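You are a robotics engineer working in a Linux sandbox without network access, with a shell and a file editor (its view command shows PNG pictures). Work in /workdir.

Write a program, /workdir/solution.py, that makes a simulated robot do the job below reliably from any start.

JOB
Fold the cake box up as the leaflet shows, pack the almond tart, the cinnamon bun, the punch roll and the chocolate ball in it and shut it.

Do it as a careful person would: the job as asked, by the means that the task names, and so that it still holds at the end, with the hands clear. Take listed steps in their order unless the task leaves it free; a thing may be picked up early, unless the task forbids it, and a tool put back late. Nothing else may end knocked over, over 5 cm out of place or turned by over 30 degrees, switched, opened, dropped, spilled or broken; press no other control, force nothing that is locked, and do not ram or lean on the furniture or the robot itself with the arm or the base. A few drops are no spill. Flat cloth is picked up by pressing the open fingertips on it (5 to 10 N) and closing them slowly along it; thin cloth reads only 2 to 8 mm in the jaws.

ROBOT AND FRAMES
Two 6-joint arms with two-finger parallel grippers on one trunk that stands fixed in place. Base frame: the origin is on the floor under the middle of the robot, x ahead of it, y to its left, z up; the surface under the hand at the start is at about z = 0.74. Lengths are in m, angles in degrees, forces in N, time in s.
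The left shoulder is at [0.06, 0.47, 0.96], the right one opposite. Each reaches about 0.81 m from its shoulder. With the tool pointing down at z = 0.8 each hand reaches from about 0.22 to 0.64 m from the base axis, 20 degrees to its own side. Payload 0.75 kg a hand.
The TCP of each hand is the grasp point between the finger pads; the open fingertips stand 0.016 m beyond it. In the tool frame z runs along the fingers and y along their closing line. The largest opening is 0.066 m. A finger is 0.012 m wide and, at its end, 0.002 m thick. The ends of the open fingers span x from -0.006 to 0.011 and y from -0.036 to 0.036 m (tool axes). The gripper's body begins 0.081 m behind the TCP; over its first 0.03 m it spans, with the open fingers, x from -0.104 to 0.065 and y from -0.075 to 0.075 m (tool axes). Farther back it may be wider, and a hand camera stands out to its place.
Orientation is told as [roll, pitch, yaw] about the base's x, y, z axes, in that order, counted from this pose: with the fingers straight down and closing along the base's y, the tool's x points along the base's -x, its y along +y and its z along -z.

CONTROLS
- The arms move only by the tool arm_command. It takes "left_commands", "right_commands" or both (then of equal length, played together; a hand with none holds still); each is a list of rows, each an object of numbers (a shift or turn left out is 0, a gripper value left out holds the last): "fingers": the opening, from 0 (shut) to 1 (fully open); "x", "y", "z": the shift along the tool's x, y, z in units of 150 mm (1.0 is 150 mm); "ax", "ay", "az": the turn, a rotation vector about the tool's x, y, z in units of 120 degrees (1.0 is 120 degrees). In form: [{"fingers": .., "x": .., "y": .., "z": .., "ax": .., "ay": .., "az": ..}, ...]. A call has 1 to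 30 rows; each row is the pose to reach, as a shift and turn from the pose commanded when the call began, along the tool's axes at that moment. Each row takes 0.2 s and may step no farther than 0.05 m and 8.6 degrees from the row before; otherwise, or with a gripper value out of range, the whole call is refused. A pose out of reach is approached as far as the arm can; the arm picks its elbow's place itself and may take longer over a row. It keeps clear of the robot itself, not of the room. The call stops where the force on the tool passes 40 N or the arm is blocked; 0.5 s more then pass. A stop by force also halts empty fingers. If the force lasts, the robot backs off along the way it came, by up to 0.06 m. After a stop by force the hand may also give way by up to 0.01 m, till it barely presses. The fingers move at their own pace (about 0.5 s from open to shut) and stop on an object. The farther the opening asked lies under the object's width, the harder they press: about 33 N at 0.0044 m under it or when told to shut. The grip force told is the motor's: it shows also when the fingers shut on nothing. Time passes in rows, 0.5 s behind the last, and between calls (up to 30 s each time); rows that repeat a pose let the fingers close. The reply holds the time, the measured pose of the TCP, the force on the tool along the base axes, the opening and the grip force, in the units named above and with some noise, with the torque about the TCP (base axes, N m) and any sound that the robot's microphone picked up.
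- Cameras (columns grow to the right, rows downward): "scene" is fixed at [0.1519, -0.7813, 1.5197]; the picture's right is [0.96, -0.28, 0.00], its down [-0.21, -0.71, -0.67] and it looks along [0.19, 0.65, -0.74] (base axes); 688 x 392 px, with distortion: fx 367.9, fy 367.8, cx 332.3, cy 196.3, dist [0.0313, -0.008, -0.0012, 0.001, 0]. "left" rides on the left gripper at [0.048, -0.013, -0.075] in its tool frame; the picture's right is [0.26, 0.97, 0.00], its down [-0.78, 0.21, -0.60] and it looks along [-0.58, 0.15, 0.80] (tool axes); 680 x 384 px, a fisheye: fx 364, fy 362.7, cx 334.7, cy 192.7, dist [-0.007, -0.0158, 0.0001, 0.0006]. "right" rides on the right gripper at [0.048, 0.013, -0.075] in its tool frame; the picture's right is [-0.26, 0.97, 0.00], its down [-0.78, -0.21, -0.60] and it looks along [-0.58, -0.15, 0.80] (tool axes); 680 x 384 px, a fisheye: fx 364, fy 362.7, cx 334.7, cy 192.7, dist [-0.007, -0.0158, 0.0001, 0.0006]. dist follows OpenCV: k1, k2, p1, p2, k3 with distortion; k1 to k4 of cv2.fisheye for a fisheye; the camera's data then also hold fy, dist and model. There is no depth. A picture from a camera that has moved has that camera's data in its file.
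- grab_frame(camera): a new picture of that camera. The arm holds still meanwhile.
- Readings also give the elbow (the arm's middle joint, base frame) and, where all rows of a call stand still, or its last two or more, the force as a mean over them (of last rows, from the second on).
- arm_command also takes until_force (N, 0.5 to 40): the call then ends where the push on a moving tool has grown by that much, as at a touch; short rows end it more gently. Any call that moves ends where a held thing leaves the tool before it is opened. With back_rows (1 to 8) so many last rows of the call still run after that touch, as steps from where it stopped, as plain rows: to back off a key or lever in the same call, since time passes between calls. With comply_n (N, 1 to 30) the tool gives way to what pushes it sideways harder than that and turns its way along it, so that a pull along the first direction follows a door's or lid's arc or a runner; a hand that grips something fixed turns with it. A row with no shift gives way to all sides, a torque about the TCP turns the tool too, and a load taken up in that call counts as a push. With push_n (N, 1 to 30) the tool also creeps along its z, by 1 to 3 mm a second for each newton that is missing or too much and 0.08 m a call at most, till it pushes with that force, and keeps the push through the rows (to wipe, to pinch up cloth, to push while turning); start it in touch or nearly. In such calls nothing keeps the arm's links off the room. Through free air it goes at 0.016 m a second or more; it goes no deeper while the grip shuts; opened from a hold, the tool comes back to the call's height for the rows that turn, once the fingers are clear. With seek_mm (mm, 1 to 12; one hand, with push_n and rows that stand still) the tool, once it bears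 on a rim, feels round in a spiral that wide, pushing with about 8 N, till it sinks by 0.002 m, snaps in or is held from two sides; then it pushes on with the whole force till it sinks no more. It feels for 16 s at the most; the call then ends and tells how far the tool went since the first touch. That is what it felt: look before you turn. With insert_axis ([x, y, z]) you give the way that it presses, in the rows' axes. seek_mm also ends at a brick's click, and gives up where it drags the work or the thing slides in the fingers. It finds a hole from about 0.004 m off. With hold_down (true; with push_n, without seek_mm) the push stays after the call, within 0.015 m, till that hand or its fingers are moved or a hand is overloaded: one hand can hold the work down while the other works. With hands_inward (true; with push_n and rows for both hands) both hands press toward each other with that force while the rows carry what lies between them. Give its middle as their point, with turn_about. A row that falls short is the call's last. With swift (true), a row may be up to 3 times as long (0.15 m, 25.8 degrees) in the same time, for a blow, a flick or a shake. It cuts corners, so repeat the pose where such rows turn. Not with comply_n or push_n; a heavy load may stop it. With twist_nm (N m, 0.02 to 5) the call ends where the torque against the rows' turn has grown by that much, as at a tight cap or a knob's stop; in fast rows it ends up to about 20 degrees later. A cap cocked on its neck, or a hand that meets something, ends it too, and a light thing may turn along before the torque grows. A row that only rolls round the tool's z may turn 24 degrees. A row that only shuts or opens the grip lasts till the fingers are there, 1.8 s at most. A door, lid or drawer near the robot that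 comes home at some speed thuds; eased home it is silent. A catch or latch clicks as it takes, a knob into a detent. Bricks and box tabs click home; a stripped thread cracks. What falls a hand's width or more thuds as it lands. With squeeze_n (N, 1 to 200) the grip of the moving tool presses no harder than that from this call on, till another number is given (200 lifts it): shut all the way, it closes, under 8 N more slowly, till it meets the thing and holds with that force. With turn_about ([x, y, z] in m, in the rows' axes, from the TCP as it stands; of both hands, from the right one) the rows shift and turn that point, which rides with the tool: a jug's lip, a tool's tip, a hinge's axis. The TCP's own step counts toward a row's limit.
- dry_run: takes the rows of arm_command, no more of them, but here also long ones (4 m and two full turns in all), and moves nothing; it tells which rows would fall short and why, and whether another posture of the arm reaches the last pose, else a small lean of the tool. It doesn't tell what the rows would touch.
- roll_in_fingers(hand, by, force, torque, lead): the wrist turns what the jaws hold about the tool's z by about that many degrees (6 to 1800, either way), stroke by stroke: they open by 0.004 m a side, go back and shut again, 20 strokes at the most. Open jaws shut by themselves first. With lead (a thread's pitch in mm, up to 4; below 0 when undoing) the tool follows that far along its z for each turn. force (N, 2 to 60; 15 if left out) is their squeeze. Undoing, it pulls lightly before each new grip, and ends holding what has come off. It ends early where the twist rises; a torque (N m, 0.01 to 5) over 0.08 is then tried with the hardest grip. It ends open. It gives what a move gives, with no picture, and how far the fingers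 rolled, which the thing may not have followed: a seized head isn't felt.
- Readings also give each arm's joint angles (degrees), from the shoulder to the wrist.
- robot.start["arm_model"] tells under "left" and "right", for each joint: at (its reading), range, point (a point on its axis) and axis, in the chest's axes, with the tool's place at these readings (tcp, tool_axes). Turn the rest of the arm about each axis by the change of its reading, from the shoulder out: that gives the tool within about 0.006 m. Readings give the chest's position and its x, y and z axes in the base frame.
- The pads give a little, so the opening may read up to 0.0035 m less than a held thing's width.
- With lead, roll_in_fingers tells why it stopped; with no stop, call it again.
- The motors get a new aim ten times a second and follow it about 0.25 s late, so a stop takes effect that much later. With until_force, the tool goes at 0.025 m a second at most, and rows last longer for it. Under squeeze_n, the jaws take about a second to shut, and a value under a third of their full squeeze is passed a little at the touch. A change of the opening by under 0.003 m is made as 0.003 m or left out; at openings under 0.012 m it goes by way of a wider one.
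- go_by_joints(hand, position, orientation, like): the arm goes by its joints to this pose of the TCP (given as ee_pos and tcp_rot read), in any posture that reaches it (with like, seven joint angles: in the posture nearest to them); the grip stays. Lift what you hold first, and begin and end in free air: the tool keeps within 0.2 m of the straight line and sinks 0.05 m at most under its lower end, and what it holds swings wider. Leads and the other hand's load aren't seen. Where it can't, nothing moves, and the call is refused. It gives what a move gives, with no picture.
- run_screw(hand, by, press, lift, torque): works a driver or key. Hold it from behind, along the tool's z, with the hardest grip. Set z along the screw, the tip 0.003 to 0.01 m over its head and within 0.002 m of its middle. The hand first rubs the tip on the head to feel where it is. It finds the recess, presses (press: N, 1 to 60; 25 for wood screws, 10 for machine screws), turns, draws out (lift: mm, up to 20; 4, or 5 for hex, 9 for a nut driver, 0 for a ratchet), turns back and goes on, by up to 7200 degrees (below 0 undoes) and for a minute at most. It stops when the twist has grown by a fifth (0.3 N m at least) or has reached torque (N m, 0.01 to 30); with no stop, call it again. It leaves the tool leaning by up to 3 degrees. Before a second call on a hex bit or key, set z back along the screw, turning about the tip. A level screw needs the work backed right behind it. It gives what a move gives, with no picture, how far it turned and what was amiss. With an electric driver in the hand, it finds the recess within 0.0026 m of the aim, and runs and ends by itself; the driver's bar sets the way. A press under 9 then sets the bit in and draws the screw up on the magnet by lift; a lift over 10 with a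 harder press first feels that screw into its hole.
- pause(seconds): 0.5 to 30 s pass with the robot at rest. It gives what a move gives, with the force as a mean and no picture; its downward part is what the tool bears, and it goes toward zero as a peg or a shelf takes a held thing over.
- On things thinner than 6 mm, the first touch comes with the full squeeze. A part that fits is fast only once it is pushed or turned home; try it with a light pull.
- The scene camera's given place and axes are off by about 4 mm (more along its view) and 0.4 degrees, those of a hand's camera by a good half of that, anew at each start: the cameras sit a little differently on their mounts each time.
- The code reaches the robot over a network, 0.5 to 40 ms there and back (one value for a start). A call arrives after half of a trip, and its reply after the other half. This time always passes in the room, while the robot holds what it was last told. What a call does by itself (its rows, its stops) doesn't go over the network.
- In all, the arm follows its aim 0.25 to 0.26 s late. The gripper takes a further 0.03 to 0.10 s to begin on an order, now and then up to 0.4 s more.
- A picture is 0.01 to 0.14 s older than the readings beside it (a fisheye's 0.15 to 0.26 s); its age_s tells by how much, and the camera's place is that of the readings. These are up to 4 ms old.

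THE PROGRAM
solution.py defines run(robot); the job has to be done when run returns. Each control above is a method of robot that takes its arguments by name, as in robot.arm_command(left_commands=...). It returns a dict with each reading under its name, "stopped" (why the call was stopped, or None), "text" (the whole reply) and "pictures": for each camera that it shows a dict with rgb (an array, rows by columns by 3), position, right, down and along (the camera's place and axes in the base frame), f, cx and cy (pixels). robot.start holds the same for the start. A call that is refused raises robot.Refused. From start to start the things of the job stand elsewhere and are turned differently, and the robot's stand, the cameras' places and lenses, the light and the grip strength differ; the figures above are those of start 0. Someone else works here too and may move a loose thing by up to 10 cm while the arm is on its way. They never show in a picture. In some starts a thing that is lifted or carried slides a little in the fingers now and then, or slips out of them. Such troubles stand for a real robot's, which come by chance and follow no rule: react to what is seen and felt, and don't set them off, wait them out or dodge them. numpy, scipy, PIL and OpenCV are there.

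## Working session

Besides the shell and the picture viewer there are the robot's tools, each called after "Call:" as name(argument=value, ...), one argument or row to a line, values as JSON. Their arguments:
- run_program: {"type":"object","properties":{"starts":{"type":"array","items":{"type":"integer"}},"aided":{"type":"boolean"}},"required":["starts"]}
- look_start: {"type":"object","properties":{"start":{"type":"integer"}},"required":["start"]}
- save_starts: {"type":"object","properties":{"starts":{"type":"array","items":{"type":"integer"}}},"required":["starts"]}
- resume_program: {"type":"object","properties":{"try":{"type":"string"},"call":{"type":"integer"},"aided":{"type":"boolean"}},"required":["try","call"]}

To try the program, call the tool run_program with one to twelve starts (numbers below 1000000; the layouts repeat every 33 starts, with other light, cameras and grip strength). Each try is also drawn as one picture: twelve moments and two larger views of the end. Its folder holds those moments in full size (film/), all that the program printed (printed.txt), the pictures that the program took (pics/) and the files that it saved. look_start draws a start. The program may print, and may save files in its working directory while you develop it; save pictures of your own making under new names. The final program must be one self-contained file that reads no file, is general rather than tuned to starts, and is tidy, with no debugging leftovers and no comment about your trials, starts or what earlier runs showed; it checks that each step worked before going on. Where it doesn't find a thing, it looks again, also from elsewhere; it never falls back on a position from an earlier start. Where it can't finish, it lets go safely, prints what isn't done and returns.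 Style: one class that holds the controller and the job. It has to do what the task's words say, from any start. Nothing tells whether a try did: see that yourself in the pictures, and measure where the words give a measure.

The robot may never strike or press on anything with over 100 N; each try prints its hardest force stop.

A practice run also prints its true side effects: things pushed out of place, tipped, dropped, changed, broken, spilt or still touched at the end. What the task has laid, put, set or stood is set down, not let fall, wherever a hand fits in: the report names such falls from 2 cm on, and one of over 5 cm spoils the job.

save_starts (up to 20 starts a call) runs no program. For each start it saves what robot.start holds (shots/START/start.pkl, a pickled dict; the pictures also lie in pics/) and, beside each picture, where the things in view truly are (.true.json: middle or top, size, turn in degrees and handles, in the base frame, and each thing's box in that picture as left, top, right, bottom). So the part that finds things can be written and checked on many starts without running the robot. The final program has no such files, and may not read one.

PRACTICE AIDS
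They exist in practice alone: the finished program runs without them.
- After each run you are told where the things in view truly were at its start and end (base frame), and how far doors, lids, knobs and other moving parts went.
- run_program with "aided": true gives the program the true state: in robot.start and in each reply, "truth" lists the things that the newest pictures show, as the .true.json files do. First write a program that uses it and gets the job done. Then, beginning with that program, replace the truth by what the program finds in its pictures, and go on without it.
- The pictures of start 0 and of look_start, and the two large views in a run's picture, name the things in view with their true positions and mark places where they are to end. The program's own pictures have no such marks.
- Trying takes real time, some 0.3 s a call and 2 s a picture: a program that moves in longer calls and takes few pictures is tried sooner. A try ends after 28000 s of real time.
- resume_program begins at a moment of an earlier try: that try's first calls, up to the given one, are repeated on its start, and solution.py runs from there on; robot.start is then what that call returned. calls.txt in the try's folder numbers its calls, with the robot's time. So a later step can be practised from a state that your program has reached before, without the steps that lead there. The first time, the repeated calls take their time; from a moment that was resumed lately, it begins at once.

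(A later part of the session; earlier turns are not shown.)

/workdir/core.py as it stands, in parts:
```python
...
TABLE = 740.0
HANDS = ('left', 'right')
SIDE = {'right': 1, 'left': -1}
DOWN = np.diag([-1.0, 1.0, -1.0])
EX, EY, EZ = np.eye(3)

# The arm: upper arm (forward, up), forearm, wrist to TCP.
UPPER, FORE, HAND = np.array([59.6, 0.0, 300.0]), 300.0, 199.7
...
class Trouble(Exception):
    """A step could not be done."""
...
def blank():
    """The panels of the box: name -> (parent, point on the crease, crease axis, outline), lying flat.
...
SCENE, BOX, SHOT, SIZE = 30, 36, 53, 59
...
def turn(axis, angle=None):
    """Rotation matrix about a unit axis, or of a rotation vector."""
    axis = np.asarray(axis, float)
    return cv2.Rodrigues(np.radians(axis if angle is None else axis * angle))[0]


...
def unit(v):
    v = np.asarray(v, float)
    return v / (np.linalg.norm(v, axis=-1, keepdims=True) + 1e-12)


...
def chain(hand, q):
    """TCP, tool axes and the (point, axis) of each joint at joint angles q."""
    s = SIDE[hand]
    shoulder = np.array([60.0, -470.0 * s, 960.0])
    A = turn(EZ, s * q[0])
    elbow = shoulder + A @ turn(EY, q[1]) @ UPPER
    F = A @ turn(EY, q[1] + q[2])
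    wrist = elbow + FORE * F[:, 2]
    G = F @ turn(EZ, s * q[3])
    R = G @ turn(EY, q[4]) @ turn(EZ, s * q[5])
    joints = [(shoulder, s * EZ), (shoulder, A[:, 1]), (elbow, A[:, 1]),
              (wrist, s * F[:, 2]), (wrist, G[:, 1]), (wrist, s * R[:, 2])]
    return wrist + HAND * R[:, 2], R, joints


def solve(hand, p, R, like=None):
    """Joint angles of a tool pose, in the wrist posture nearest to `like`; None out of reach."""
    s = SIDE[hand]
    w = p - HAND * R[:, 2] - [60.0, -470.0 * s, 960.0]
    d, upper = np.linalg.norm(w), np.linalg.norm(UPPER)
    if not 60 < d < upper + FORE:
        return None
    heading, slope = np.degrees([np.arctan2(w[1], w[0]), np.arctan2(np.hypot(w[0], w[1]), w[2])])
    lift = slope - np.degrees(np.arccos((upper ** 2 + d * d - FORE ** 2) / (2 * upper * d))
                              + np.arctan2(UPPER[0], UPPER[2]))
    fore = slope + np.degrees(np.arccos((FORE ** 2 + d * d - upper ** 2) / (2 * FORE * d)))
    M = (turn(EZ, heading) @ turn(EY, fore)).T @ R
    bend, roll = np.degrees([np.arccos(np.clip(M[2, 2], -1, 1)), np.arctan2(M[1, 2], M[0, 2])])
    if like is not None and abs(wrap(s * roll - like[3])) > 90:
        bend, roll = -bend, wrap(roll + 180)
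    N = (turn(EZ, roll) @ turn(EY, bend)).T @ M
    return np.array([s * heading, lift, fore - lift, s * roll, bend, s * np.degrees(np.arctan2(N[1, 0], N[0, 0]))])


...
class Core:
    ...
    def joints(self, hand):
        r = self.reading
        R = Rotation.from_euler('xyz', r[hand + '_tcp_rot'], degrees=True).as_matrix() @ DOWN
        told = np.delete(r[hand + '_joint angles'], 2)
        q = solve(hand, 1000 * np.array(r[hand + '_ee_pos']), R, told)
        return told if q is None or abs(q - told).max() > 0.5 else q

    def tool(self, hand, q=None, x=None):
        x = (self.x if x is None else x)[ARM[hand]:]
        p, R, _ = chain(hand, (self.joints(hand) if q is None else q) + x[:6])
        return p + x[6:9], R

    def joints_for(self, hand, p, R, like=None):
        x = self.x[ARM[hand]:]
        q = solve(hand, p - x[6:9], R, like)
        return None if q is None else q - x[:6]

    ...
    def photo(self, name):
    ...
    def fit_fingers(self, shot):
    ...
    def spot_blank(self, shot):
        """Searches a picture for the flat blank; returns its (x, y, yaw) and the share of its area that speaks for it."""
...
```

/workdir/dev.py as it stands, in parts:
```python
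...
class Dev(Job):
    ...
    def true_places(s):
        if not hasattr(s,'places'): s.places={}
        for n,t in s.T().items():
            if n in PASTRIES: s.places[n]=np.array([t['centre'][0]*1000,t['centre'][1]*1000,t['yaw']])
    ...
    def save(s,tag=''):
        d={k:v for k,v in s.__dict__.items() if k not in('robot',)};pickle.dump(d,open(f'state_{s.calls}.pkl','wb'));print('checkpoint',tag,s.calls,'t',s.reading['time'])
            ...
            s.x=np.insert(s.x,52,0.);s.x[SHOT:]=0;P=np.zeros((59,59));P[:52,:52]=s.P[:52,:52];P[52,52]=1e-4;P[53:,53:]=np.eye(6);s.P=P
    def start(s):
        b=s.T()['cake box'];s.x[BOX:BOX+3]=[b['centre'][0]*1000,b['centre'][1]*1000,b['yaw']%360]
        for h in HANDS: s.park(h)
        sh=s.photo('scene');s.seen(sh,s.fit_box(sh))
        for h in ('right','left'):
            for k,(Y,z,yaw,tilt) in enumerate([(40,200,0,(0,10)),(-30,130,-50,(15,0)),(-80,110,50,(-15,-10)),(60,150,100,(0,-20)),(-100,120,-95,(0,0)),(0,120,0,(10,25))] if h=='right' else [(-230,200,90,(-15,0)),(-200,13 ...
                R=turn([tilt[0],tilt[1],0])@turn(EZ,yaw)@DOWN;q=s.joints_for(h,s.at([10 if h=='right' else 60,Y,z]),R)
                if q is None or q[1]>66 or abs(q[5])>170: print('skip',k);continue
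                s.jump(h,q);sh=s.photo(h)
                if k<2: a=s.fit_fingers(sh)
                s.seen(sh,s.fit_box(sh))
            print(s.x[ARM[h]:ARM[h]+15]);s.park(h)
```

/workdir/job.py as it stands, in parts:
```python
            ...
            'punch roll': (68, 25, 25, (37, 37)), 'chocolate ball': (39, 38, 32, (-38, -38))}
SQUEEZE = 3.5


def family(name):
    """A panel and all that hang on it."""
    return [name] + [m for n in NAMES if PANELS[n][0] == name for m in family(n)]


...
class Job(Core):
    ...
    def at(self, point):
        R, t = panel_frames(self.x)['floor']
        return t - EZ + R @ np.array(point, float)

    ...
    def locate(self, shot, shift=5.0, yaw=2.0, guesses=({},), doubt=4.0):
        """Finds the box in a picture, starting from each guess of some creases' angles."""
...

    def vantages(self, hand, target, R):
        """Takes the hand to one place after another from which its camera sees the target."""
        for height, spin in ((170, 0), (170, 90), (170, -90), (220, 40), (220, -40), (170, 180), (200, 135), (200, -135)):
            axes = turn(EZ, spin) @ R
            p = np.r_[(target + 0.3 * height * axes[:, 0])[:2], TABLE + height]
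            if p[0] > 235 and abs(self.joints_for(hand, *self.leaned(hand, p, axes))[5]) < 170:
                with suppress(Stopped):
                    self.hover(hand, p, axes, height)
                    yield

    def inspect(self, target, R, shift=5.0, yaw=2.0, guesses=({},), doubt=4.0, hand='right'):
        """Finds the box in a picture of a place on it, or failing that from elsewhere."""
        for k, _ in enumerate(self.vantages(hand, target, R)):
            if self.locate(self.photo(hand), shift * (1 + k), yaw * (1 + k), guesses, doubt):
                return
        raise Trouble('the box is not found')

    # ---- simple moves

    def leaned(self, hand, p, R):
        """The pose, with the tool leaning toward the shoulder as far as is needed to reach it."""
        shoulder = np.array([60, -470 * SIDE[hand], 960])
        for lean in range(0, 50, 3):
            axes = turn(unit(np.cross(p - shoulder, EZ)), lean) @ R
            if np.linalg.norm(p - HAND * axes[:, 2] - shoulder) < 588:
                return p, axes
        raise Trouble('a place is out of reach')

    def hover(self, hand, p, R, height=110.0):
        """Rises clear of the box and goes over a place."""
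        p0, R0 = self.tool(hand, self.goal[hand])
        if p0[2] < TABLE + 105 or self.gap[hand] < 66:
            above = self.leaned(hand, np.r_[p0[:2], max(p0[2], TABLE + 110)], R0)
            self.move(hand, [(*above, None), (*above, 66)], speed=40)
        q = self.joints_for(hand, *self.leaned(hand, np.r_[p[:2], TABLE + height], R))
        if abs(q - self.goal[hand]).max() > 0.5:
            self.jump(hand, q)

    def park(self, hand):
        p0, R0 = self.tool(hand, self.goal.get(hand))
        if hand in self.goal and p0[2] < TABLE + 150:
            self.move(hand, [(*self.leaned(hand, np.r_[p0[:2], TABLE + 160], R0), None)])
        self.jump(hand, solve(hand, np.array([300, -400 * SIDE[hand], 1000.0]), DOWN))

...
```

View /workdir/v/a.png

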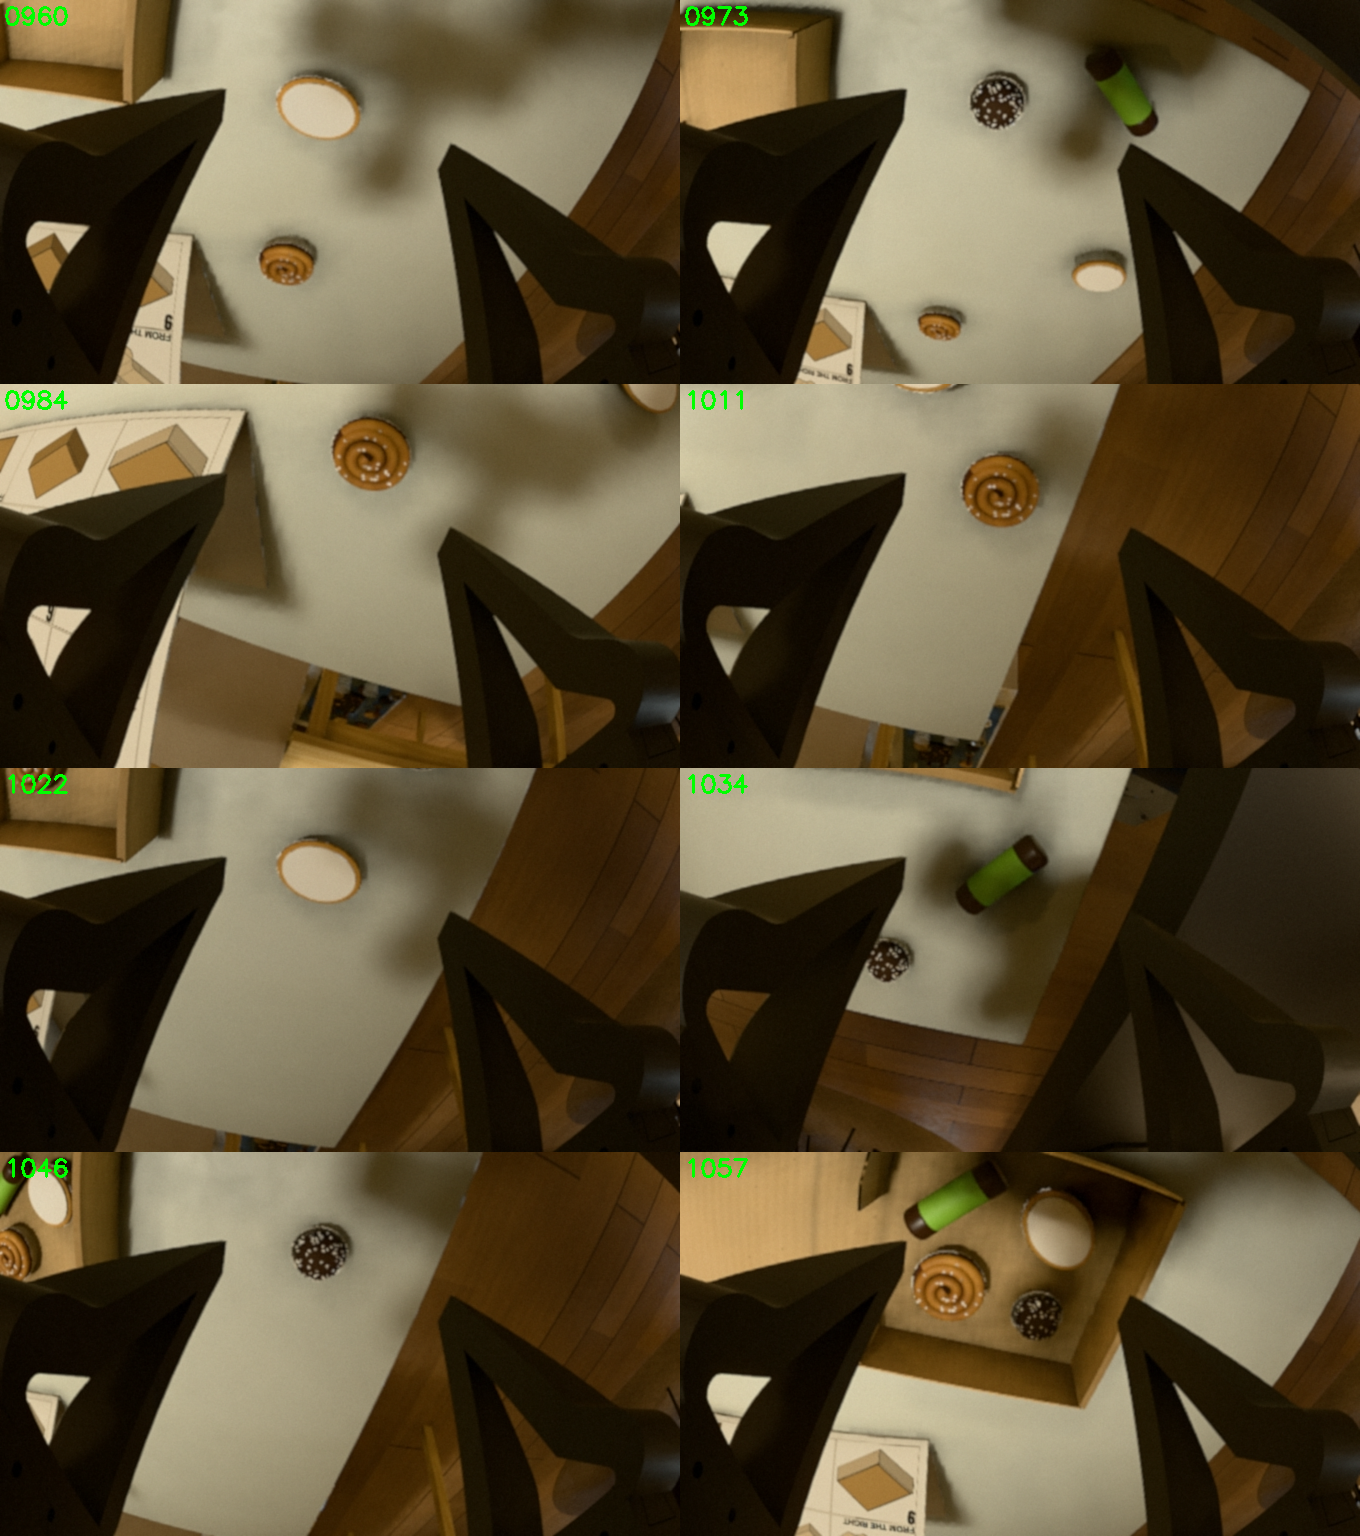

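```bash
cd /workdir && python3 - <<'E'
s=open('job.py').read()
a=s.index("    def vantages(self");b=s.index("    def inspect(self")
s=s[:a]+'''    def overlook(self, hand, target, R, height):
        """Takes the hand to where its camera has a place in view, leaning it as far as is needed to reach there."""
        shoulder = SHOULDER[hand]
        for lean in range(0, 50, 3):
            axes = turn(unit(np.cross(target - shoulder, EZ)), lean) @ R
            p = np.r_[target[:2], TABLE] + axes @ [0.3, 0, -1] * height / -axes[2, 2]
            p[0] = max(p[0], 240)
            if np.linalg.norm(p - HAND * axes[:, 2] - shoulder) < 580:
                with suppress(Stopped):
                    if abs(self.joints_for(hand, p, axes)[5]) < 170:
                        self.hover(hand, p, axes, height)
                        return True
                break
        return False

    def vantages(self, hand, target, R):
        """Takes the hand to one place after another from which its camera sees the target."""
        for height, spin in ((170, 0), (170, 90), (170, -90), (220, 40), (220, -40), (170, 180), (200, 135), (200, -135)):
            if self.overlook(hand, target, turn(EZ, spin) @ R, height):
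                yield

'''+s[b:]
s=s.replace("        shoulder = np.array([60, -470 * SIDE[hand], 960])\n","        shoulder = SHOULDER[hand]\n")
s=s.replace('''        p0, R0 = self.tool(hand, self.goal[hand])
        if p0[2] < TABLE + 105 or self.gap[hand] < 66:''','''        p0, R0 = self.tool(hand, self.goal[hand])
        if p0[2] < TABLE + 105 or self.gap[hand] < 66:''')
s=s.replace('''    # ---- simple moves
''','''    def find_blank(self):
        """Finds the flat blank with the scene camera, or failing that with the right hand's."""
        for hand in HANDS:
            self.goal[hand] = self.joints(hand)
        for attempt, camera in enumerate(('scene', 'scene', 'right', 'right', 'right')):
            if attempt == 1:
                self.park('left')
                self.park('right')
            if camera == 'right':
                self.overlook(camera, np.array([400, 200 * attempt - 800, TABLE]), DOWN, 300)
            shot = self.photo(camera)
            self.x[BOX:BOX + 3], share = self.spot_blank(shot)
            if share > 0.3 and self.locate(shot, 10, 2):
                return
        raise Trouble('the blank is not found')

    def calibrate(self, hand):
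        """Learns where a hand and its camera truly are from pictures of its fingers and the blank."""
        shots = []
        for spot, yaw, tilt, height in CALIBRATION[hand] * 2:
            if len(shots) < 5 and self.overlook(hand, self.at([0, spot, 0]), turn([*tilt, 0]) @ turn(EZ, yaw) @ DOWN, height):
                shot = self.photo(hand)
                if len(shots) < 2:
                    self.fit_fingers(shot)
                if self.locate(shot, 0, 0):
                    shots.append(shot)
        if len(shots) < 4:
            raise Trouble(f'the {hand} camera does not see the blank')

    # ---- simple moves
''')
s=s.replace("SQUEEZE = 3.5\n","""SQUEEZE = 3.5
# Views of the blank that calibrate a hand: where along it to look, the tool's yaw and tilt, and its height.
CALIBRATION = {'right': ((60, 0, (0, 10), 200), (-60, -50, (15, 0), 130), (-60, 50, (-15, -10), 110),
                         (40, 100, (0, -20), 150), (120, -95, (0, 0), 120), (0, 0, (10, 25), 120)),
               'left': ((-100, -60, (0, 0), 200), (-140, 0, (-20, 0), 130), (-150, -130, (-10, -15), 120),
                        (-150, 50, (-25, 10), 140), (-160, -90, (0, 15), 110), (-130, -20, (-35, -10), 120))}
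""")
open('job.py','w').write(s)
c=open('core.py').read()
c=c.replace("EX, EY, EZ = np.eye(3)\n","EX, EY, EZ = np.eye(3)\nSHOULDER = {hand: np.array([60.0, -470.0 * s, 960.0]) for hand, s in SIDE.items()}\n")
c=c.replace("    shoulder = np.array([60.0, -470.0 * s, 960.0])\n","    shoulder = SHOULDER[hand]\n").replace("w = p - HAND * R[:, 2] - [60.0, -470.0 * s, 960.0]","w = p - HAND * R[:, 2] - SHOULDER[hand]")
open('core.py','w').write(c)
d=open('dev.py').read()
d=d[:d.index("    def start(s):")]
open('dev.py','w').write(d)
E
cat > solution.py <<'E'
import sys;sys.path.insert(0,'/workdir')
from dev import *
def run(robot):
    s=Dev(robot);t0=time.time()
    try:
        s.find_blank();s.true_places()
        s.calibrate('right');print(s.x[15:30]);s.park('right')
        s.calibrate('left');print(s.x[:15])
        for y in (60,290):
            s.overlook('left',np.array([370,y,TABLE]),turn(EY,12)@DOWN,300);s.photo('left');s.true_places()
        s.photo('scene');s.true_places()
        for n in s.places:
            for _ in s.vantages('left',np.r_[s.places[n][:2],TABLE],turn(EZ,-30)@DOWN): break
            s.photo('left')
        s.save();print('real',time.time()-t0)
    except Trouble as e: print('TROUBLE',e)
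E
```

```text
(no output)
```

Call:
run_program(
  starts=[31,14,10,23,4,27],
  aided=true,
)

```text
start 31: the program ran to its end; ended at 51 s after 52 calls; force stops 0; side effects: none; picture: runs/061_start31/film.png
truly, at the start (base frame, m): cake box middle [0.424, -0.147, 0.741], turned -171.0 degrees; almond tart middle [0.264, 0.127, 0.752], turned -43.0 degrees; cake box inside top [0.424, -0.148, 0.742], turned -171.0 degrees; cinnamon bun middle [0.423, 0.373, 0.753], turned 133.0 degrees; punch roll middle [0.431, 0.156, 0.752], turned 131.0 degrees; chocolate ball middle [0.539, 0.236, 0.756], turned -109.0 degrees; cake box right front ear middle [0.299, -0.051, 0.741], turned to -0.0 degrees (shut 90.0, open 0.0); cake box front wall middle [0.407, -0.035, 0.741], turned to -0.0 degrees (shut 90.0, open 0.0); cake box wall top middle [0.403, -0.007, 0.741], turned to -0.0 degrees (shut 90.0, open 0.0); cake box inner wall middle [0.399, 0.02, 0.741], turned to -0.0 degrees (shut 90.0, open 0.0); cake box right side middle [0.315, -0.163, 0.741], turned to -0.0 degrees (shut 90.0, open 0.0); cake box left front ear middle [0.515, -0.018, 0.741], turned to -0.0 degrees (shut 90.0, open 0.0); cake box left side middle [0.532, -0.131, 0.741], turned to -0.0 degrees (shut 90.0, open 0.0); cake box right back ear middle [0.332, -0.275, 0.741], turned to 0.0 degrees (shut 90.0, open 0.0); cake box back wall middle [0.441, -0.259, 0.741], turned to -0.0 degrees (shut 90.0, open 0.0); cake box leaflet middle [0.691, -0.032, 0.873], turned -81.0 degrees
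truly, at the end (base frame, m): cake box middle [0.424, -0.147, 0.741], turned -171.0 degrees; almond tart middle [0.264, 0.127, 0.752], turned -43.0 degrees; cake box inside top [0.424, -0.148, 0.742], turned -171.0 degrees; cinnamon bun middle [0.423, 0.373, 0.753], turned 133.0 degrees; punch roll middle [0.431, 0.156, 0.752], turned 131.0 degrees; chocolate ball middle [0.539, 0.236, 0.756], turned -109.0 degrees; cake box right lid wing middle [0.358, -0.386, 0.741], turned to 0.0 degrees (shut 90.0, open 0.0); cake box right back ear middle [0.332, -0.275, 0.741], turned to 0.0 degrees (shut 90.0, open 0.0); cake box lid middle [0.457, -0.367, 0.741], turned to 0.0 degrees (shut 90.0, open 0.0); cake box inner wall middle [0.399, 0.02, 0.741], turned to -0.0 degrees (shut 90.0, open 0.0); cake box lid flap middle [0.472, -0.472, 0.741], turned to 0.0 degrees (shut 90.0, open 0.0); cake box back wall middle [0.441, -0.259, 0.741], turned to -0.0 degrees (shut 90.0, open 0.0); cake box left front ear middle [0.515, -0.018, 0.741], turned to -0.0 degrees (shut 90.0, open 0.0); cake box wall top middle [0.403, -0.007, 0.741], turned to -0.0 degrees (shut 90.0, open 0.0); cake box right side middle [0.315, -0.163, 0.741], turned to -0.0 degrees (shut 90.0, open 0.0); cake box front wall middle [0.407, -0.035, 0.741], turned to -0.0 degrees (shut 90.0, open 0.0)
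truly, parts that move: cake box right front ear turns from 90 (shut) to 0 (open) degrees: -0 at the start, -0 to -0 on the way, -0 at the end; cake box front wall turns from 90 (shut) to 0 (open) degrees: -0 at the start, -0 to -0 on the way, -0 at the end; cake box wall top turns from 90 (shut) to 0 (open) degrees: -0 at the start, -0 to -0 on the way, -0 at the end; cake box inner wall turns from 90 (shut) to 0 (open) degrees: -0 at the start, -0 to -0 on the way, -0 at the end; cake box right side turns from 90 (shut) to 0 (open) degrees: -0 at the start, -0 to -0 on the way, -0 at the end; cake box left front ear turns from 90 (shut) to 0 (open) degrees: -0 at the start, -0 to -0 on the way, -0 at the end; cake box left side turns from 90 (shut) to 0 (open) degrees: -0 at the start, -0 to -0 on the way, -0 at the end; cake box right back ear turns from 90 (shut) to 0 (open) degrees: 0 at the start, 0 to 0 on the way, 0 at the end
[1] see scene 1.00 box [ 427.7 -154.5  188.2] err [ 3.9 -7.2 -0.4] {} 
[4] see right 1.00 box [ 423.5 -152.5  188.4] err [-0.2 -5.3 -0.1] {} 
[7] see right 1.00 box [ 423.2 -150.3  188.3] err [-0.6 -3.  -0.3] {} 
[10] see right 0.98 box [ 423.6 -150.5  188.3] err [-0.2 -3.3 -0.3] {} 
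[13] see right 0.97 box [ 423.2 -150.9  188.3] err [-0.5 -3.7 -0.2] {} 
[16] see right 0.90 box [ 423.3 -150.9  188.3] err [-0.4 -3.7 -0.2] {} 
[-0.1 -0.2  0.4 -0.8  0.9  3.8  2.7 -2.3  1.1 -0.1  2.6  0.5 -0.1 -0.1  0.2]
[21] see left 0.99 box [ 422.2 -150.5  188.4] err [-1.4 -3.2 -0.1] {} 
[24] see left 1.00 box [ 422.  -150.7  188.4] err [-1.7 -3.4 -0.1] {} 
[27] see left 1.00 box [ 422.4 -150.4  188.4] err [-1.3 -3.1 -0.1] {} 
[30] see left 0.94 box [ 422.3 -150.7  188.4] err [-1.4 -3.3 -0.2] {} 
[33] see left 0.99 box [ 422.5 -150.8  188.4] err [-1.2 -3.5 -0.2] {} 
[ 0.1 -0.  -0.3  1.6 -0.2  0.3  0.5  0.3  1.   2.4  0.7  0.1 -0.1  0.1 -0.2]
checkpoint  52 t 50.9
real 63.77407169342041

start 14: the program ran to its end; ended at 49 s after 52 calls; force stops 0; side effects: none; picture: runs/061_start14/film.png
truly, at the start (base frame, m): cake box middle [0.44, -0.296, 0.741], turned 156.0 degrees; almond tart middle [0.309, 0.177, 0.752], turned 158.0 degrees; cake box inside top [0.439, -0.297, 0.742], turned 156.0 degrees; cinnamon bun middle [0.414, 0.176, 0.753], turned 116.0 degrees; punch roll middle [0.369, 0.027, 0.752], turned -25.0 degrees; chocolate ball middle [0.484, -0.019, 0.756], turned -136.0 degrees; cake box right front ear middle [0.387, -0.147, 0.741], turned to -0.0 degrees (shut 90.0, open 0.0); cake box right side middle [0.34, -0.251, 0.741], turned to -0.0 degrees (shut 90.0, open 0.0); cake box front wall middle [0.486, -0.193, 0.741], turned to -0.0 degrees (shut 90.0, open 0.0); cake box wall top middle [0.498, -0.167, 0.741], turned to -0.0 degrees (shut 90.0, open 0.0); cake box inner wall middle [0.51, -0.142, 0.741], turned to -0.0 degrees (shut 90.0, open 0.0); cake box right back ear middle [0.294, -0.353, 0.741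], turned to 0.0 degrees (shut 90.0, open 0.0); cake box back wall middle [0.393, -0.399, 0.741], turned to -0.0 degrees (shut 90.0, open 0.0); cake box left front ear middle [0.586, -0.237, 0.741], turned to -0.0 degrees (shut 90.0, open 0.0); cake box left side middle [0.539, -0.341, 0.741], turned to -0.0 degrees (shut 90.0, open 0.0); cake box right lid wing middle [0.254, -0.461, 0.741], turned to 0.0 degrees (shut 90.0, open 0.0)
truly, at the end (base frame, m): cake box middle [0.44, -0.296, 0.741], turned 156.0 degrees; almond tart middle [0.309, 0.177, 0.752], turned 158.0 degrees; cake box inside top [0.439, -0.297, 0.742], turned 156.0 degrees; cinnamon bun middle [0.414, 0.176, 0.753], turned 116.0 degrees; punch roll middle [0.369, 0.027, 0.752], turned -25.0 degrees; chocolate ball middle [0.484, -0.019, 0.756], turned -136.0 degrees; cake box right front ear middle [0.387, -0.147, 0.741], turned to -0.0 degrees (shut 90.0, open 0.0); cake box inner wall middle [0.51, -0.142, 0.741], turned to -0.0 degrees (shut 90.0, open 0.0); cake box wall top middle [0.498, -0.167, 0.741], turned to -0.0 degrees (shut 90.0, open 0.0); cake box right back ear middle [0.294, -0.353, 0.741], turned to 0.0 degrees (shut 90.0, open 0.0); cake box right lid wing middle [0.254, -0.461, 0.741], turned to 0.0 degrees (shut 90.0, open 0.0); cake box front wall middle [0.486, -0.193, 0.741], turned to -0.0 degrees (shut 90.0, open 0.0); cake box back wall middle [0.393, -0.399, 0.741], turned to -0.0 degrees (shut 90.0, open 0.0); cake box lid middle [0.347, -0.499, 0.741], turned to 0.0 degrees (shut 90.0, open 0.0); cake box right side middle [0.34, -0.251, 0.741], turned to -0.0 degrees (shut 90.0, open 0.0); cake box lid flap middle [0.304, -0.595, 0.741], turned to 0.0 degrees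 (shut 90.0, open 0.0)
truly, parts that move: cake box right front ear turns from 90 (shut) to 0 (open) degrees: -0 at the start, -0 to -0 on the way, -0 at the end; cake box right side turns from 90 (shut) to 0 (open) degrees: -0 at the start, -0 to -0 on the way, -0 at the end; cake box front wall turns from 90 (shut) to 0 (open) degrees: -0 at the start, -0 to -0 on the way, -0 at the end; cake box wall top turns from 90 (shut) to 0 (open) degrees: -0 at the start, -0 to -0 on the way, -0 at the end; cake box inner wall turns from 90 (shut) to 0 (open) degrees: -0 at the start, -0 to -0 on the way, -0 at the end; cake box right back ear turns from 90 (shut) to 0 (open) degrees: 0 at the start, 0 to 0 on the way, 0 at the end; cake box back wall turns from 90 (shut) to 0 (open) degrees: -0 at the start, -0 to -0 on the way, -0 at the end; cake box left front ear turns from 90 (shut) to 0 (open) degrees: -0 at the start, -0 to -0 on the way, -0 at the end
[1] see scene 1.00 box [ 447.7 -289.6  155.6] err [8.  6.4 0.2] {} 
[4] see right 1.00 box [ 443.4 -291.3  155.6] err [3.7 4.7 0.2] {} 
[7] see right 0.98 box [ 443.2 -292.   155.7] err [3.5 4.  0.2] {} 
[10] see right 0.92 box [ 443.7 -291.8  155.6] err [4.1 4.1 0.2] {} 
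[13] see right 0.81 box [ 442.7 -292.6  155.7] err [2.8 3.4 0.2] {} 
[16] see right 0.92 box [ 442.9 -292.6  155.7] err [3.1 3.5 0.3] {} 
[ 0.1  0.1  0.1  0.1 -0.6 -3.1  2.1  2.   1.8  0.4 -1.7 -0.  -0.3  0.3  0.1]
[21] see left 1.00 box [ 441.8 -292.8  155.7] err [2.1 3.1 0.2] {} 
[24] see left 0.97 box [ 441.  -292.5  155.8] err [1.3 3.5 0.3] {} 
[27] see left 0.98 box [ 440.7 -292.6  155.8] err [1.  3.4 0.3] {} 
[30] see left 1.00 box [ 440.5 -292.7  155.8] err [0.8 3.3 0.4] {} 
[33] see left 1.00 box [ 440.6 -292.6  155.8] err [0.9 3.4 0.4] {} 
[-0.1  0.   0.3 -0.8  1.1 -2.4  2.1  1.8  3.2  0.3 -1.2 -4.9 -0.1  0.1  0.1]
checkpoint  52 t 49.2
real 62.1335186958313

start 10: the program ran to its end; ended at 52 s after 52 calls; force stops 0; side effects: none; picture: runs/061_start10/film.png
truly, at the start (base frame, m): cake box middle [0.36, -0.033, 0.741], turned 150.0 degrees; almond tart middle [0.376, 0.209, 0.752], turned -99.0 degrees; cake box inside top [0.359, -0.034, 0.742], turned 150.0 degrees; cinnamon bun middle [0.368, 0.37, 0.753], turned -107.0 degrees; punch roll middle [0.213, 0.184, 0.752], turned -106.0 degrees; chocolate ball middle [0.54, 0.176, 0.756], turned 60.0 degrees; cake box right side middle [0.265, 0.023, 0.741], turned to -0.0 degrees (shut 90.0, open 0.0); cake box front wall middle [0.417, 0.065, 0.741], turned to -0.0 degrees (shut 90.0, open 0.0); cake box back wall middle [0.302, -0.13, 0.741], turned to -0.0 degrees (shut 90.0, open 0.0); cake box left side middle [0.454, -0.088, 0.741], turned to -0.0 degrees (shut 90.0, open 0.0); cake box wall top middle [0.431, 0.089, 0.741], turned to -0.0 degrees (shut 90.0, open 0.0); cake box right front ear middle [0.323, 0.121, 0.741], turned to -0.0 degrees (shut 90.0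, open 0.0); cake box right back ear middle [0.208, -0.074, 0.741], turned to 0.0 degrees (shut 90.0, open 0.0); cake box inner wall middle [0.446, 0.113, 0.741], turned to -0.0 degrees (shut 90.0, open 0.0); cake box left front ear middle [0.512, 0.01, 0.741], turned to -0.0 degrees (shut 90.0, open 0.0); cake box left back ear middle [0.397, -0.185, 0.741], turned to 0.0 degrees (shut 90.0, open 0.0)
truly, at the end (base frame, m): cake box middle [0.36, -0.033, 0.741], turned 150.0 degrees; almond tart middle [0.376, 0.209, 0.752], turned -99.0 degrees; cake box inside top [0.359, -0.034, 0.742], turned 150.0 degrees; cinnamon bun middle [0.368, 0.37, 0.753], turned -107.0 degrees; punch roll middle [0.213, 0.184, 0.752], turned -106.0 degrees; chocolate ball middle [0.54, 0.176, 0.756], turned 60.0 degrees; cake box inner wall middle [0.446, 0.113, 0.741], turned to -0.0 degrees (shut 90.0, open 0.0); cake box wall top middle [0.431, 0.089, 0.741], turned to -0.0 degrees (shut 90.0, open 0.0); cake box front wall middle [0.417, 0.065, 0.741], turned to -0.0 degrees (shut 90.0, open 0.0); cake box left front ear middle [0.512, 0.01, 0.741], turned to -0.0 degrees (shut 90.0, open 0.0); cake box right front ear middle [0.323, 0.121, 0.741], turned to -0.0 degrees (shut 90.0, open 0.0); cake box leaflet middle [0.703, 0.012, 0.873], turned -87.0 degrees; cake box left lid wing middle [0.332, -0.279, 0.741], turned to 0.0 degrees (shut 90.0, open 0.0); cake box lid flap middle [0.193, -0.316, 0.741], turned to 0.0 degrees (shut 90.0, open 0.0); cake box lid middle [0.247, -0.225, 0.741], turned to 0.0 degrees (shut 90.0, open 0.0); cake box left side middle [0.454, -0.088, 0.741], turned to -0.0 degrees (shut 90.0, open 0.0)
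truly, parts that move: cake box right side turns from 90 (shut) to 0 (open) degrees: -0 at the start, -0 to -0 on the way, -0 at the end; cake box front wall turns from 90 (shut) to 0 (open) degrees: -0 at the start, -0 to -0 on the way, -0 at the end; cake box back wall turns from 90 (shut) to 0 (open) degrees: -0 at the start, -0 to -0 on the way, -0 at the end; cake box left side turns from 90 (shut) to 0 (open) degrees: -0 at the start, -0 to -0 on the way, -0 at the end; cake box wall top turns from 90 (shut) to 0 (open) degrees: -0 at the start, -0 to -0 on the way, -0 at the end; cake box right front ear turns from 90 (shut) to 0 (open) degrees: -0 at the start, -0 to -0 on the way, -0 at the end; cake box right back ear turns from 90 (shut) to 0 (open) degrees: 0 at the start, 0 to 0 on the way, 0 at the end; cake box inner wall turns from 90 (shut) to 0 (open) degrees: -0 at the start, -0 to -0 on the way, -0 at the end
[1] see scene 0.86 box [364.8 -34.2 149.4] err [ 5.1 -1.2 -0.1] {} 
[4] see right 1.00 box [363.  -31.3 149.5] err [ 3.2  1.7 -0. ] {} 
[7] see right 0.99 box [364.  -30.4 149.6] err [4.2 2.6 0. ] {} 
[10] see right 1.00 box [363.2 -30.6 149.5] err [ 3.4  2.4 -0.1] {} 
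[13] see right 1.00 box [363.6 -30.9 149.5] err [3.8 2.  0.1] {} 
[16] see right 0.90 box [363.1 -30.8 149.5] err [3.3 2.2 0. ] {} 
[-1.2 -0.3  0.5  3.8 -1.2  2.9  2.1 -2.   3.  -0.7 -1.9 -5.2  0.  -0.1  0. ]
[21] see left 0.99 box [360.7 -30.  149.6] err [0.9 2.9 0. ] {} 
[24] see left 1.00 box [359.9 -30.1 149.6] err [0.1 2.8 0.1] {} 
[27] see left 0.99 box [359.4 -30.  149.7] err [-0.4  2.9  0.2] {} 
[30] see left 0.99 box [359.7 -30.4 149.7] err [-0.1  2.6  0.2] {} 
[33] see left 1.00 box [359.3 -30.2 149.7] err [-0.5  2.8  0.2] {} 
[-0.4  0.2  0.1 -0.1  3.1  2.5  7.2  1.   2.2  0.4  0.4  2.8 -0.3  0.  -0.2]
checkpoint  52 t 52.3
real 61.71280837059021

start 23: the program ran to its end; ended at 50 s after 52 calls; force stops 0; side effects: none; picture: runs/061_start23/film.png
truly, at the start (base frame, m): cake box middle [0.309, -0.1, 0.741], turned 127.0 degrees; almond tart middle [0.516, 0.062, 0.752], turned 40.0 degrees; cake box inside top [0.308, -0.101, 0.742], turned 127.0 degrees; cinnamon bun middle [0.685, 0.146, 0.753], turned -47.0 degrees; punch roll middle [0.557, 0.194, 0.752], turned -79.0 degrees; chocolate ball middle [0.599, 0.107, 0.756], turned 108.0 degrees; cake box front wall middle [0.4, -0.033, 0.741], turned to -0.0 degrees (shut 90.0, open 0.0); cake box left side middle [0.375, -0.188, 0.741], turned to -0.0 degrees (shut 90.0, open 0.0); cake box wall top middle [0.423, -0.016, 0.741], turned to -0.0 degrees (shut 90.0, open 0.0); cake box right side middle [0.244, -0.013, 0.741], turned to -0.0 degrees (shut 90.0, open 0.0); cake box right front ear middle [0.336, 0.055, 0.741], turned to -0.0 degrees (shut 90.0, open 0.0); cake box left front ear middle [0.466, -0.12, 0.741], turned to -0.0 degrees (shut 90.0, open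 0.0); cake box back wall middle [0.219, -0.168, 0.741], turned to -0.0 degrees (shut 90.0, open 0.0); cake box inner wall middle [0.445, 0.001, 0.741], turned to -0.0 degrees (shut 90.0, open 0.0); cake box left back ear middle [0.284, -0.255, 0.741], turned to 0.0 degrees (shut 90.0, open 0.0); cake box right back ear middle [0.154, -0.08, 0.741], turned to 0.0 degrees (shut 90.0, open 0.0)
truly, at the end (base frame, m): cake box middle [0.309, -0.1, 0.741], turned 127.0 degrees; almond tart middle [0.516, 0.062, 0.752], turned 40.0 degrees; cake box inside top [0.308, -0.101, 0.742], turned 127.0 degrees; cinnamon bun middle [0.685, 0.146, 0.753], turned -47.0 degrees; punch roll middle [0.557, 0.194, 0.752], turned -79.0 degrees; chocolate ball middle [0.599, 0.107, 0.756], turned 108.0 degrees; cake box inner wall middle [0.445, 0.001, 0.741], turned to -0.0 degrees (shut 90.0, open 0.0); cake box wall top middle [0.423, -0.016, 0.741], turned to -0.0 degrees (shut 90.0, open 0.0); cake box right front ear middle [0.336, 0.055, 0.741], turned to -0.0 degrees (shut 90.0, open 0.0); cake box front wall middle [0.4, -0.033, 0.741], turned to -0.0 degrees (shut 90.0, open 0.0); cake box left lid wing middle [0.188, -0.316, 0.741], turned to 0.0 degrees (shut 90.0, open 0.0); cake box left back ear middle [0.284, -0.255, 0.741], turned to 0.0 degrees (shut 90.0, open 0.0); cake box leaflet middle [0.556, -0.344, 0.873], turned -145.0 degrees; cake box left front ear middle [0.466, -0.12, 0.741], turned to -0.0 degrees (shut 90.0, open 0.0); cake box left side middle [0.375, -0.188, 0.741], turned to -0.0 degrees (shut 90.0, open 0.0); cake box lid middle [0.131, -0.233, 0.741], turned to 0.0 degrees (shut 90.0, open 0.0)
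truly, parts that move: cake box front wall turns from 90 (shut) to 0 (open) degrees: -0 at the start, -0 to -0 on the way, -0 at the end; cake box left side turns from 90 (shut) to 0 (open) degrees: -0 at the start, -0 to -0 on the way, -0 at the end; cake box wall top turns from 90 (shut) to 0 (open) degrees: -0 at the start, -0 to -0 on the way, -0 at the end; cake box right side turns from 90 (shut) to 0 (open) degrees: -0 at the start, -0 to -0 on the way, -0 at the end; cake box right front ear turns from 90 (shut) to 0 (open) degrees: -0 at the start, -0 to -0 on the way, -0 at the end; cake box left front ear turns from 90 (shut) to 0 (open) degrees: -0 at the start, -0 to -0 on the way, -0 at the end; cake box back wall turns from 90 (shut) to 0 (open) degrees: -0 at the start, -0 to -0 on the way, -0 at the end; cake box inner wall turns from 90 (shut) to 0 (open) degrees: -0 at the start, -0 to -0 on the way, -0 at the end
[1] see scene 0.88 box [309.6 -99.5 126.7] err [0.4 0.6 0.2] {} 
[4] see right 0.95 box [311.7 -98.9 126.8] err [2.4 1.4 0.1] {} 
[7] see right 1.00 box [314.2 -99.1 126.9] err [5.  1.  0.4] {} 
[10] see right 0.99 box [314.  -99.2 126.9] err [4.8 1.  0.4] {} 
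[13] see right 0.86 box [314.  -99.  126.9] err [4.7 1.2 0.3] {} 
[16] see right 0.93 box [313.8 -98.9 126.9] err [4.5 1.4 0.3] {} 
[-0.8 -0.   0.1  3.  -2.3  2.4 -1.9 -1.8  2.2  0.3  1.7 -4.2 -0.1 -0.   0.2]
[21] see left 1.00 box [314.  -98.6 126.9] err [4.7 1.5 0.4] {} 
[24] see left 0.93 box [313.7 -98.6 126.9] err [4.5 1.5 0.4] {} 
[27] see left 0.99 box [313.7 -98.5 126.9] err [4.5 1.6 0.4] {} 
[30] see left 0.94 box [314.  -98.7 126.9] err [4.8 1.4 0.4] {} 
[33] see left 0.91 box [314.  -98.7 126.9] err [4.7 1.4 0.4] {} 
[ 0.1  0.1 -0.1 -1.  -0.3 -0.7 -0.3 -0.3  2.1  1.4 -0.8 -3.5 -0.1  0.1 -0. ]
checkpoint  52 t 49.7
real 62.41805601119995

start 4: the program ran to its end; ended at 52 s after 52 calls; force stops 0; side effects: none; picture: runs/061_start4/film.png
truly, at the start (base frame, m): cake box middle [0.503, -0.203, 0.741], turned -179.0 degrees; almond tart middle [0.6, 0.169, 0.752], turned 161.0 degrees; cake box inside top [0.503, -0.205, 0.742], turned -179.0 degrees; cinnamon bun middle [0.351, 0.044, 0.753], turned -115.0 degrees; punch roll middle [0.51, 0.119, 0.752], turned 67.0 degrees; chocolate ball middle [0.411, 0.221, 0.756], turned -13.0 degrees; cake box right front ear middle [0.39, -0.092, 0.741], turned to -0.0 degrees (shut 90.0, open 0.0); cake box right side middle [0.393, -0.206, 0.741], turned to -0.0 degrees (shut 90.0, open 0.0); cake box front wall middle [0.5, -0.09, 0.741], turned to -0.0 degrees (shut 90.0, open 0.0); cake box wall top middle [0.499, -0.062, 0.741], turned to -0.0 degrees (shut 90.0, open 0.0); cake box inner wall middle [0.498, -0.034, 0.741], turned to -0.0 degrees (shut 90.0, open 0.0); cake box right back ear middle [0.396, -0.319, 0.741], turned to 0.0 degrees (shut 90.0, open 0.0)
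truly, at the end (base frame, m): cake box middle [0.503, -0.203, 0.741], turned -179.0 degrees; almond tart middle [0.6, 0.169, 0.752], turned 161.0 degrees; cake box inside top [0.503, -0.205, 0.742], turned -179.0 degrees; cinnamon bun middle [0.351, 0.044, 0.753], turned -115.0 degrees; punch roll middle [0.51, 0.119, 0.752], turned 67.0 degrees; chocolate ball middle [0.411, 0.221, 0.756], turned -13.0 degrees; cake box right lid wing middle [0.408, -0.432, 0.741], turned to 0.0 degrees (shut 90.0, open 0.0); cake box right back ear middle [0.396, -0.319, 0.741], turned to 0.0 degrees (shut 90.0, open 0.0); cake box lid middle [0.508, -0.426, 0.741], turned to 0.0 degrees (shut 90.0, open 0.0); cake box right side middle [0.393, -0.206, 0.741], turned to -0.0 degrees (shut 90.0, open 0.0); cake box back wall middle [0.506, -0.317, 0.741], turned to -0.0 degrees (shut 90.0, open 0.0); cake box inner wall middle [0.498, -0.034, 0.741], turned to -0.0 degrees (shut 90.0, open 0.0); cake box lid flap middle [0.511, -0.531, 0.741], turned to 0.0 degrees (shut 90.0, open 0.0); cake box wall top middle [0.499, -0.062, 0.741], turned to -0.0 degrees (shut 90.0, open 0.0); cake box right front ear middle [0.39, -0.092, 0.741], turned to -0.0 degrees (shut 90.0, open 0.0); cake box front wall middle [0.5, -0.09, 0.741], turned to -0.0 degrees (shut 90.0, open 0.0)
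truly, parts that move: cake box right front ear turns from 90 (shut) to 0 (open) degrees: -0 at the start, -0 to -0 on the way, -0 at the end; cake box right side turns from 90 (shut) to 0 (open) degrees: -0 at the start, -0 to -0 on the way, -0 at the end; cake box front wall turns from 90 (shut) to 0 (open) degrees: -0 at the start, -0 to -0 on the way, -0 at the end; cake box wall top turns from 90 (shut) to 0 (open) degrees: -0 at the start, -0 to -0 on the way, -0 at the end; cake box inner wall turns from 90 (shut) to 0 (open) degrees: -0 at the start, -0 to -0 on the way, -0 at the end; cake box right back ear turns from 90 (shut) to 0 (open) degrees: 0 at the start, 0 to 0 on the way, 0 at the end; cake box back wall turns from 90 (shut) to 0 (open) degrees: -0 at the start, -0 to -0 on the way, -0 at the end; cake box left side turns from 90 (shut) to 0 (open) degrees: -0 at the start, -0 to -0 on the way, -0 at the end
[1] see scene 1.00 box [ 495.9 -195.1  182. ] err [-6.9  8.1  0.3] {} 
[4] see right 0.97 box [ 498.7 -196.3  181.9] err [-3.9  6.8  0.3] {} 
[7] see right 0.98 box [ 498.5 -195.6  181.8] err [-4.2  7.6  0.2] {} 
[10] see right 0.96 box [ 499.3 -194.8  181.8] err [-3.3  8.4  0.2] {} 
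[13] see right 0.93 box [ 498.9 -195.5  181.8] err [-3.6  7.6  0.2] {} 
[16] see right 0.88 box [ 499.5 -196.   181.8] err [-3.1  7.1  0.3] {} 
[ 0.2 -0.1 -0.1  1.5 -0.5  1.3 -2.9  0.9 -0.2  0.2 -1.3 -0.4 -0.1 -0.   0.1]
[21] see left 0.97 box [ 498.4 -199.4  181.8] err [-4.2  3.7  0.3] {} 
[24] see left 1.00 box [ 499.3 -199.6  181.8] err [-3.3  3.5  0.2] {} 
[27] see left 0.98 box [ 499.8 -199.4  181.7] err [-2.9  3.8  0.1] {} 
[30] see left 0.97 box [ 499.6 -199.6  181.7] err [-3.   3.6  0.2] {} 
[33] see left 0.96 box [ 499.5 -199.5  181.8] err [-3.1  3.6  0.2] {} 
[-1.3  0.1 -0.1  3.6  2.5 -3.5  1.   5.2  1.8  3.5  0.9 -3.4 -0.2  0.3 -0.2]
checkpoint  52 t 51.5
real 63.520867586135864

start 27: the program ran to its end; ended at 56 s after 58 calls; force stops 0; side effects: none; picture: runs/061_start27/film.png
truly, at the start (base frame, m): cake box middle [0.31, -0.11, 0.741], turned -177.0 degrees; almond tart middle [0.481, 0.09, 0.752], turned 113.0 degrees; cake box inside top [0.31, -0.111, 0.742], turned -177.0 degrees; cinnamon bun middle [0.551, 0.18, 0.753], turned -135.0 degrees; punch roll middle [0.388, 0.245, 0.752], turned -137.0 degrees; chocolate ball middle [0.575, -0.032, 0.756], turned 0.0 degrees; cake box left side middle [0.419, -0.105, 0.741], turned to -0.0 degrees (shut 90.0, open 0.0); cake box back wall middle [0.315, -0.223, 0.741], turned to -0.0 degrees (shut 90.0, open 0.0); cake box front wall middle [0.305, 0.003, 0.741], turned to -0.0 degrees (shut 90.0, open 0.0); cake box right side middle [0.2, -0.115, 0.741], turned to -0.0 degrees (shut 90.0, open 0.0); cake box left back ear middle [0.424, -0.217, 0.741], turned to 0.0 degrees (shut 90.0, open 0.0); cake box left front ear middle [0.414, 0.009, 0.741], turned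 to -0.0 degrees (shut 90.0, open 0.0); cake box wall top middle [0.304, 0.032, 0.741], turned to -0.0 degrees (shut 90.0, open 0.0); cake box inner wall middle [0.302, 0.06, 0.741], turned to -0.0 degrees (shut 90.0, open 0.0); cake box right back ear middle [0.206, -0.227, 0.741], turned to 0.0 degrees (shut 90.0, open 0.0); cake box right front ear middle [0.196, -0.001, 0.741], turned to -0.0 degrees (shut 90.0, open 0.0)
truly, at the end (base frame, m): cake box middle [0.31, -0.11, 0.741], turned -177.0 degrees; almond tart middle [0.481, 0.09, 0.752], turned 113.0 degrees; cake box inside top [0.31, -0.111, 0.742], turned -177.0 degrees; cinnamon bun middle [0.551, 0.18, 0.753], turned -135.0 degrees; punch roll middle [0.388, 0.245, 0.752], turned -137.0 degrees; chocolate ball middle [0.575, -0.032, 0.756], turned 0.0 degrees; cake box left front ear middle [0.414, 0.009, 0.741], turned to -0.0 degrees (shut 90.0, open 0.0); cake box left side middle [0.419, -0.105, 0.741], turned to -0.0 degrees (shut 90.0, open 0.0); cake box wall top middle [0.304, 0.032, 0.741], turned to -0.0 degrees (shut 90.0, open 0.0); cake box front wall middle [0.305, 0.003, 0.741], turned to -0.0 degrees (shut 90.0, open 0.0); cake box inner wall middle [0.302, 0.06, 0.741], turned to -0.0 degrees (shut 90.0, open 0.0); cake box lid flap middle [0.324, -0.438, 0.741], turned to 0.0 degrees (shut 90.0, open 0.0); cake box leaflet middle [0.732, -0.072, 0.873], turned -97.0 degrees; cake box lid middle [0.32, -0.332, 0.741], turned to 0.0 degrees (shut 90.0, open 0.0); cake box right lid wing middle [0.219, -0.34, 0.741], turned to 0.0 degrees (shut 90.0, open 0.0); cake box left lid wing middle [0.42, -0.332, 0.741], turned to 0.0 degrees (shut 90.0, open 0.0)
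truly, parts that move: cake box left side turns from 90 (shut) to 0 (open) degrees: -0 at the start, -0 to -0 on the way, -0 at the end; cake box back wall turns from 90 (shut) to 0 (open) degrees: -0 at the start, -0 to -0 on the way, -0 at the end; cake box front wall turns from 90 (shut) to 0 (open) degrees: -0 at the start, -0 to -0 on the way, -0 at the end; cake box right side turns from 90 (shut) to 0 (open) degrees: -0 at the start, -0 to -0 on the way, -0 at the end; cake box left back ear turns from 90 (shut) to 0 (open) degrees: 0 at the start, 0 to 0 on the way, 0 at the end; cake box left front ear turns from 90 (shut) to 0 (open) degrees: -0 at the start, -0 to -0 on the way, -0 at the end; cake box wall top turns from 90 (shut) to 0 (open) degrees: -0 at the start, -0 to -0 on the way, -0 at the end; cake box inner wall turns from 90 (shut) to 0 (open) degrees: -0 at the start, -0 to -0 on the way, -0 at the end
[1] see scene 0.81 box [ 307.4 -115.5  182.6] err [-2.4 -5.7  0.1] {} 
[4] see right 0.90 box [ 307.2 -114.8  182.6] err [-2.6 -5.   0. ] {} 
[7] see right 0.72 box [ 306.2 -114.   182.5] err [-3.7 -4.2  0. ] {} 
[10] see right 0.95 box [ 307.6 -113.4  182.6] err [-2.2 -3.6  0.1] {} 
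[13] see right 0.92 box [ 307.6 -113.5  182.6] err [-2.2 -3.7  0. ] {} 
[16] see right 0.63 box [ 307.6 -113.3  182.6] err [-2.2 -3.5  0. ] {} 
[19] see right 0.86 box [ 307.6 -113.6  182.6] err [-2.2 -3.7  0.1] {} 
[ 0.   0.5 -0.1 -1.2  0.8 -1.9 -0.5 -2.1  1.8  0.4 -0.5  4.  -0.2 -0.1 -0.2]
[24] see left 0.93 box [ 307.6 -112.9  182.6] err [-2.2 -3.2  0.1] {} 
[27] see left 1.00 box [ 307.3 -112.8  182.7] err [-2.5 -3.1  0.2] {} 
[30] see left 0.67 box [ 307.1 -112.8  182.7] err [-2.6 -3.   0.2] {} 
[33] see left 0.96 box [ 307.2 -113.2  182.7] err [-2.6 -3.4  0.2] {} 
[36] see left 0.77 box [ 307.4 -112.8  182.6] err [-2.3 -3.   0.2] {} 
[39] see left 0.99 box [ 307.4 -112.8  182.6] err [-2.5 -3.   0.2] {} 
[ 0.5 -0.3  0.3  0.1 -0.2  0.   0.9 -1.2  2.  -0.4 -0.5  0.1 -0.4  0.  -0.3]
checkpoint  58 t 56.1
real 68.85431742668152
```

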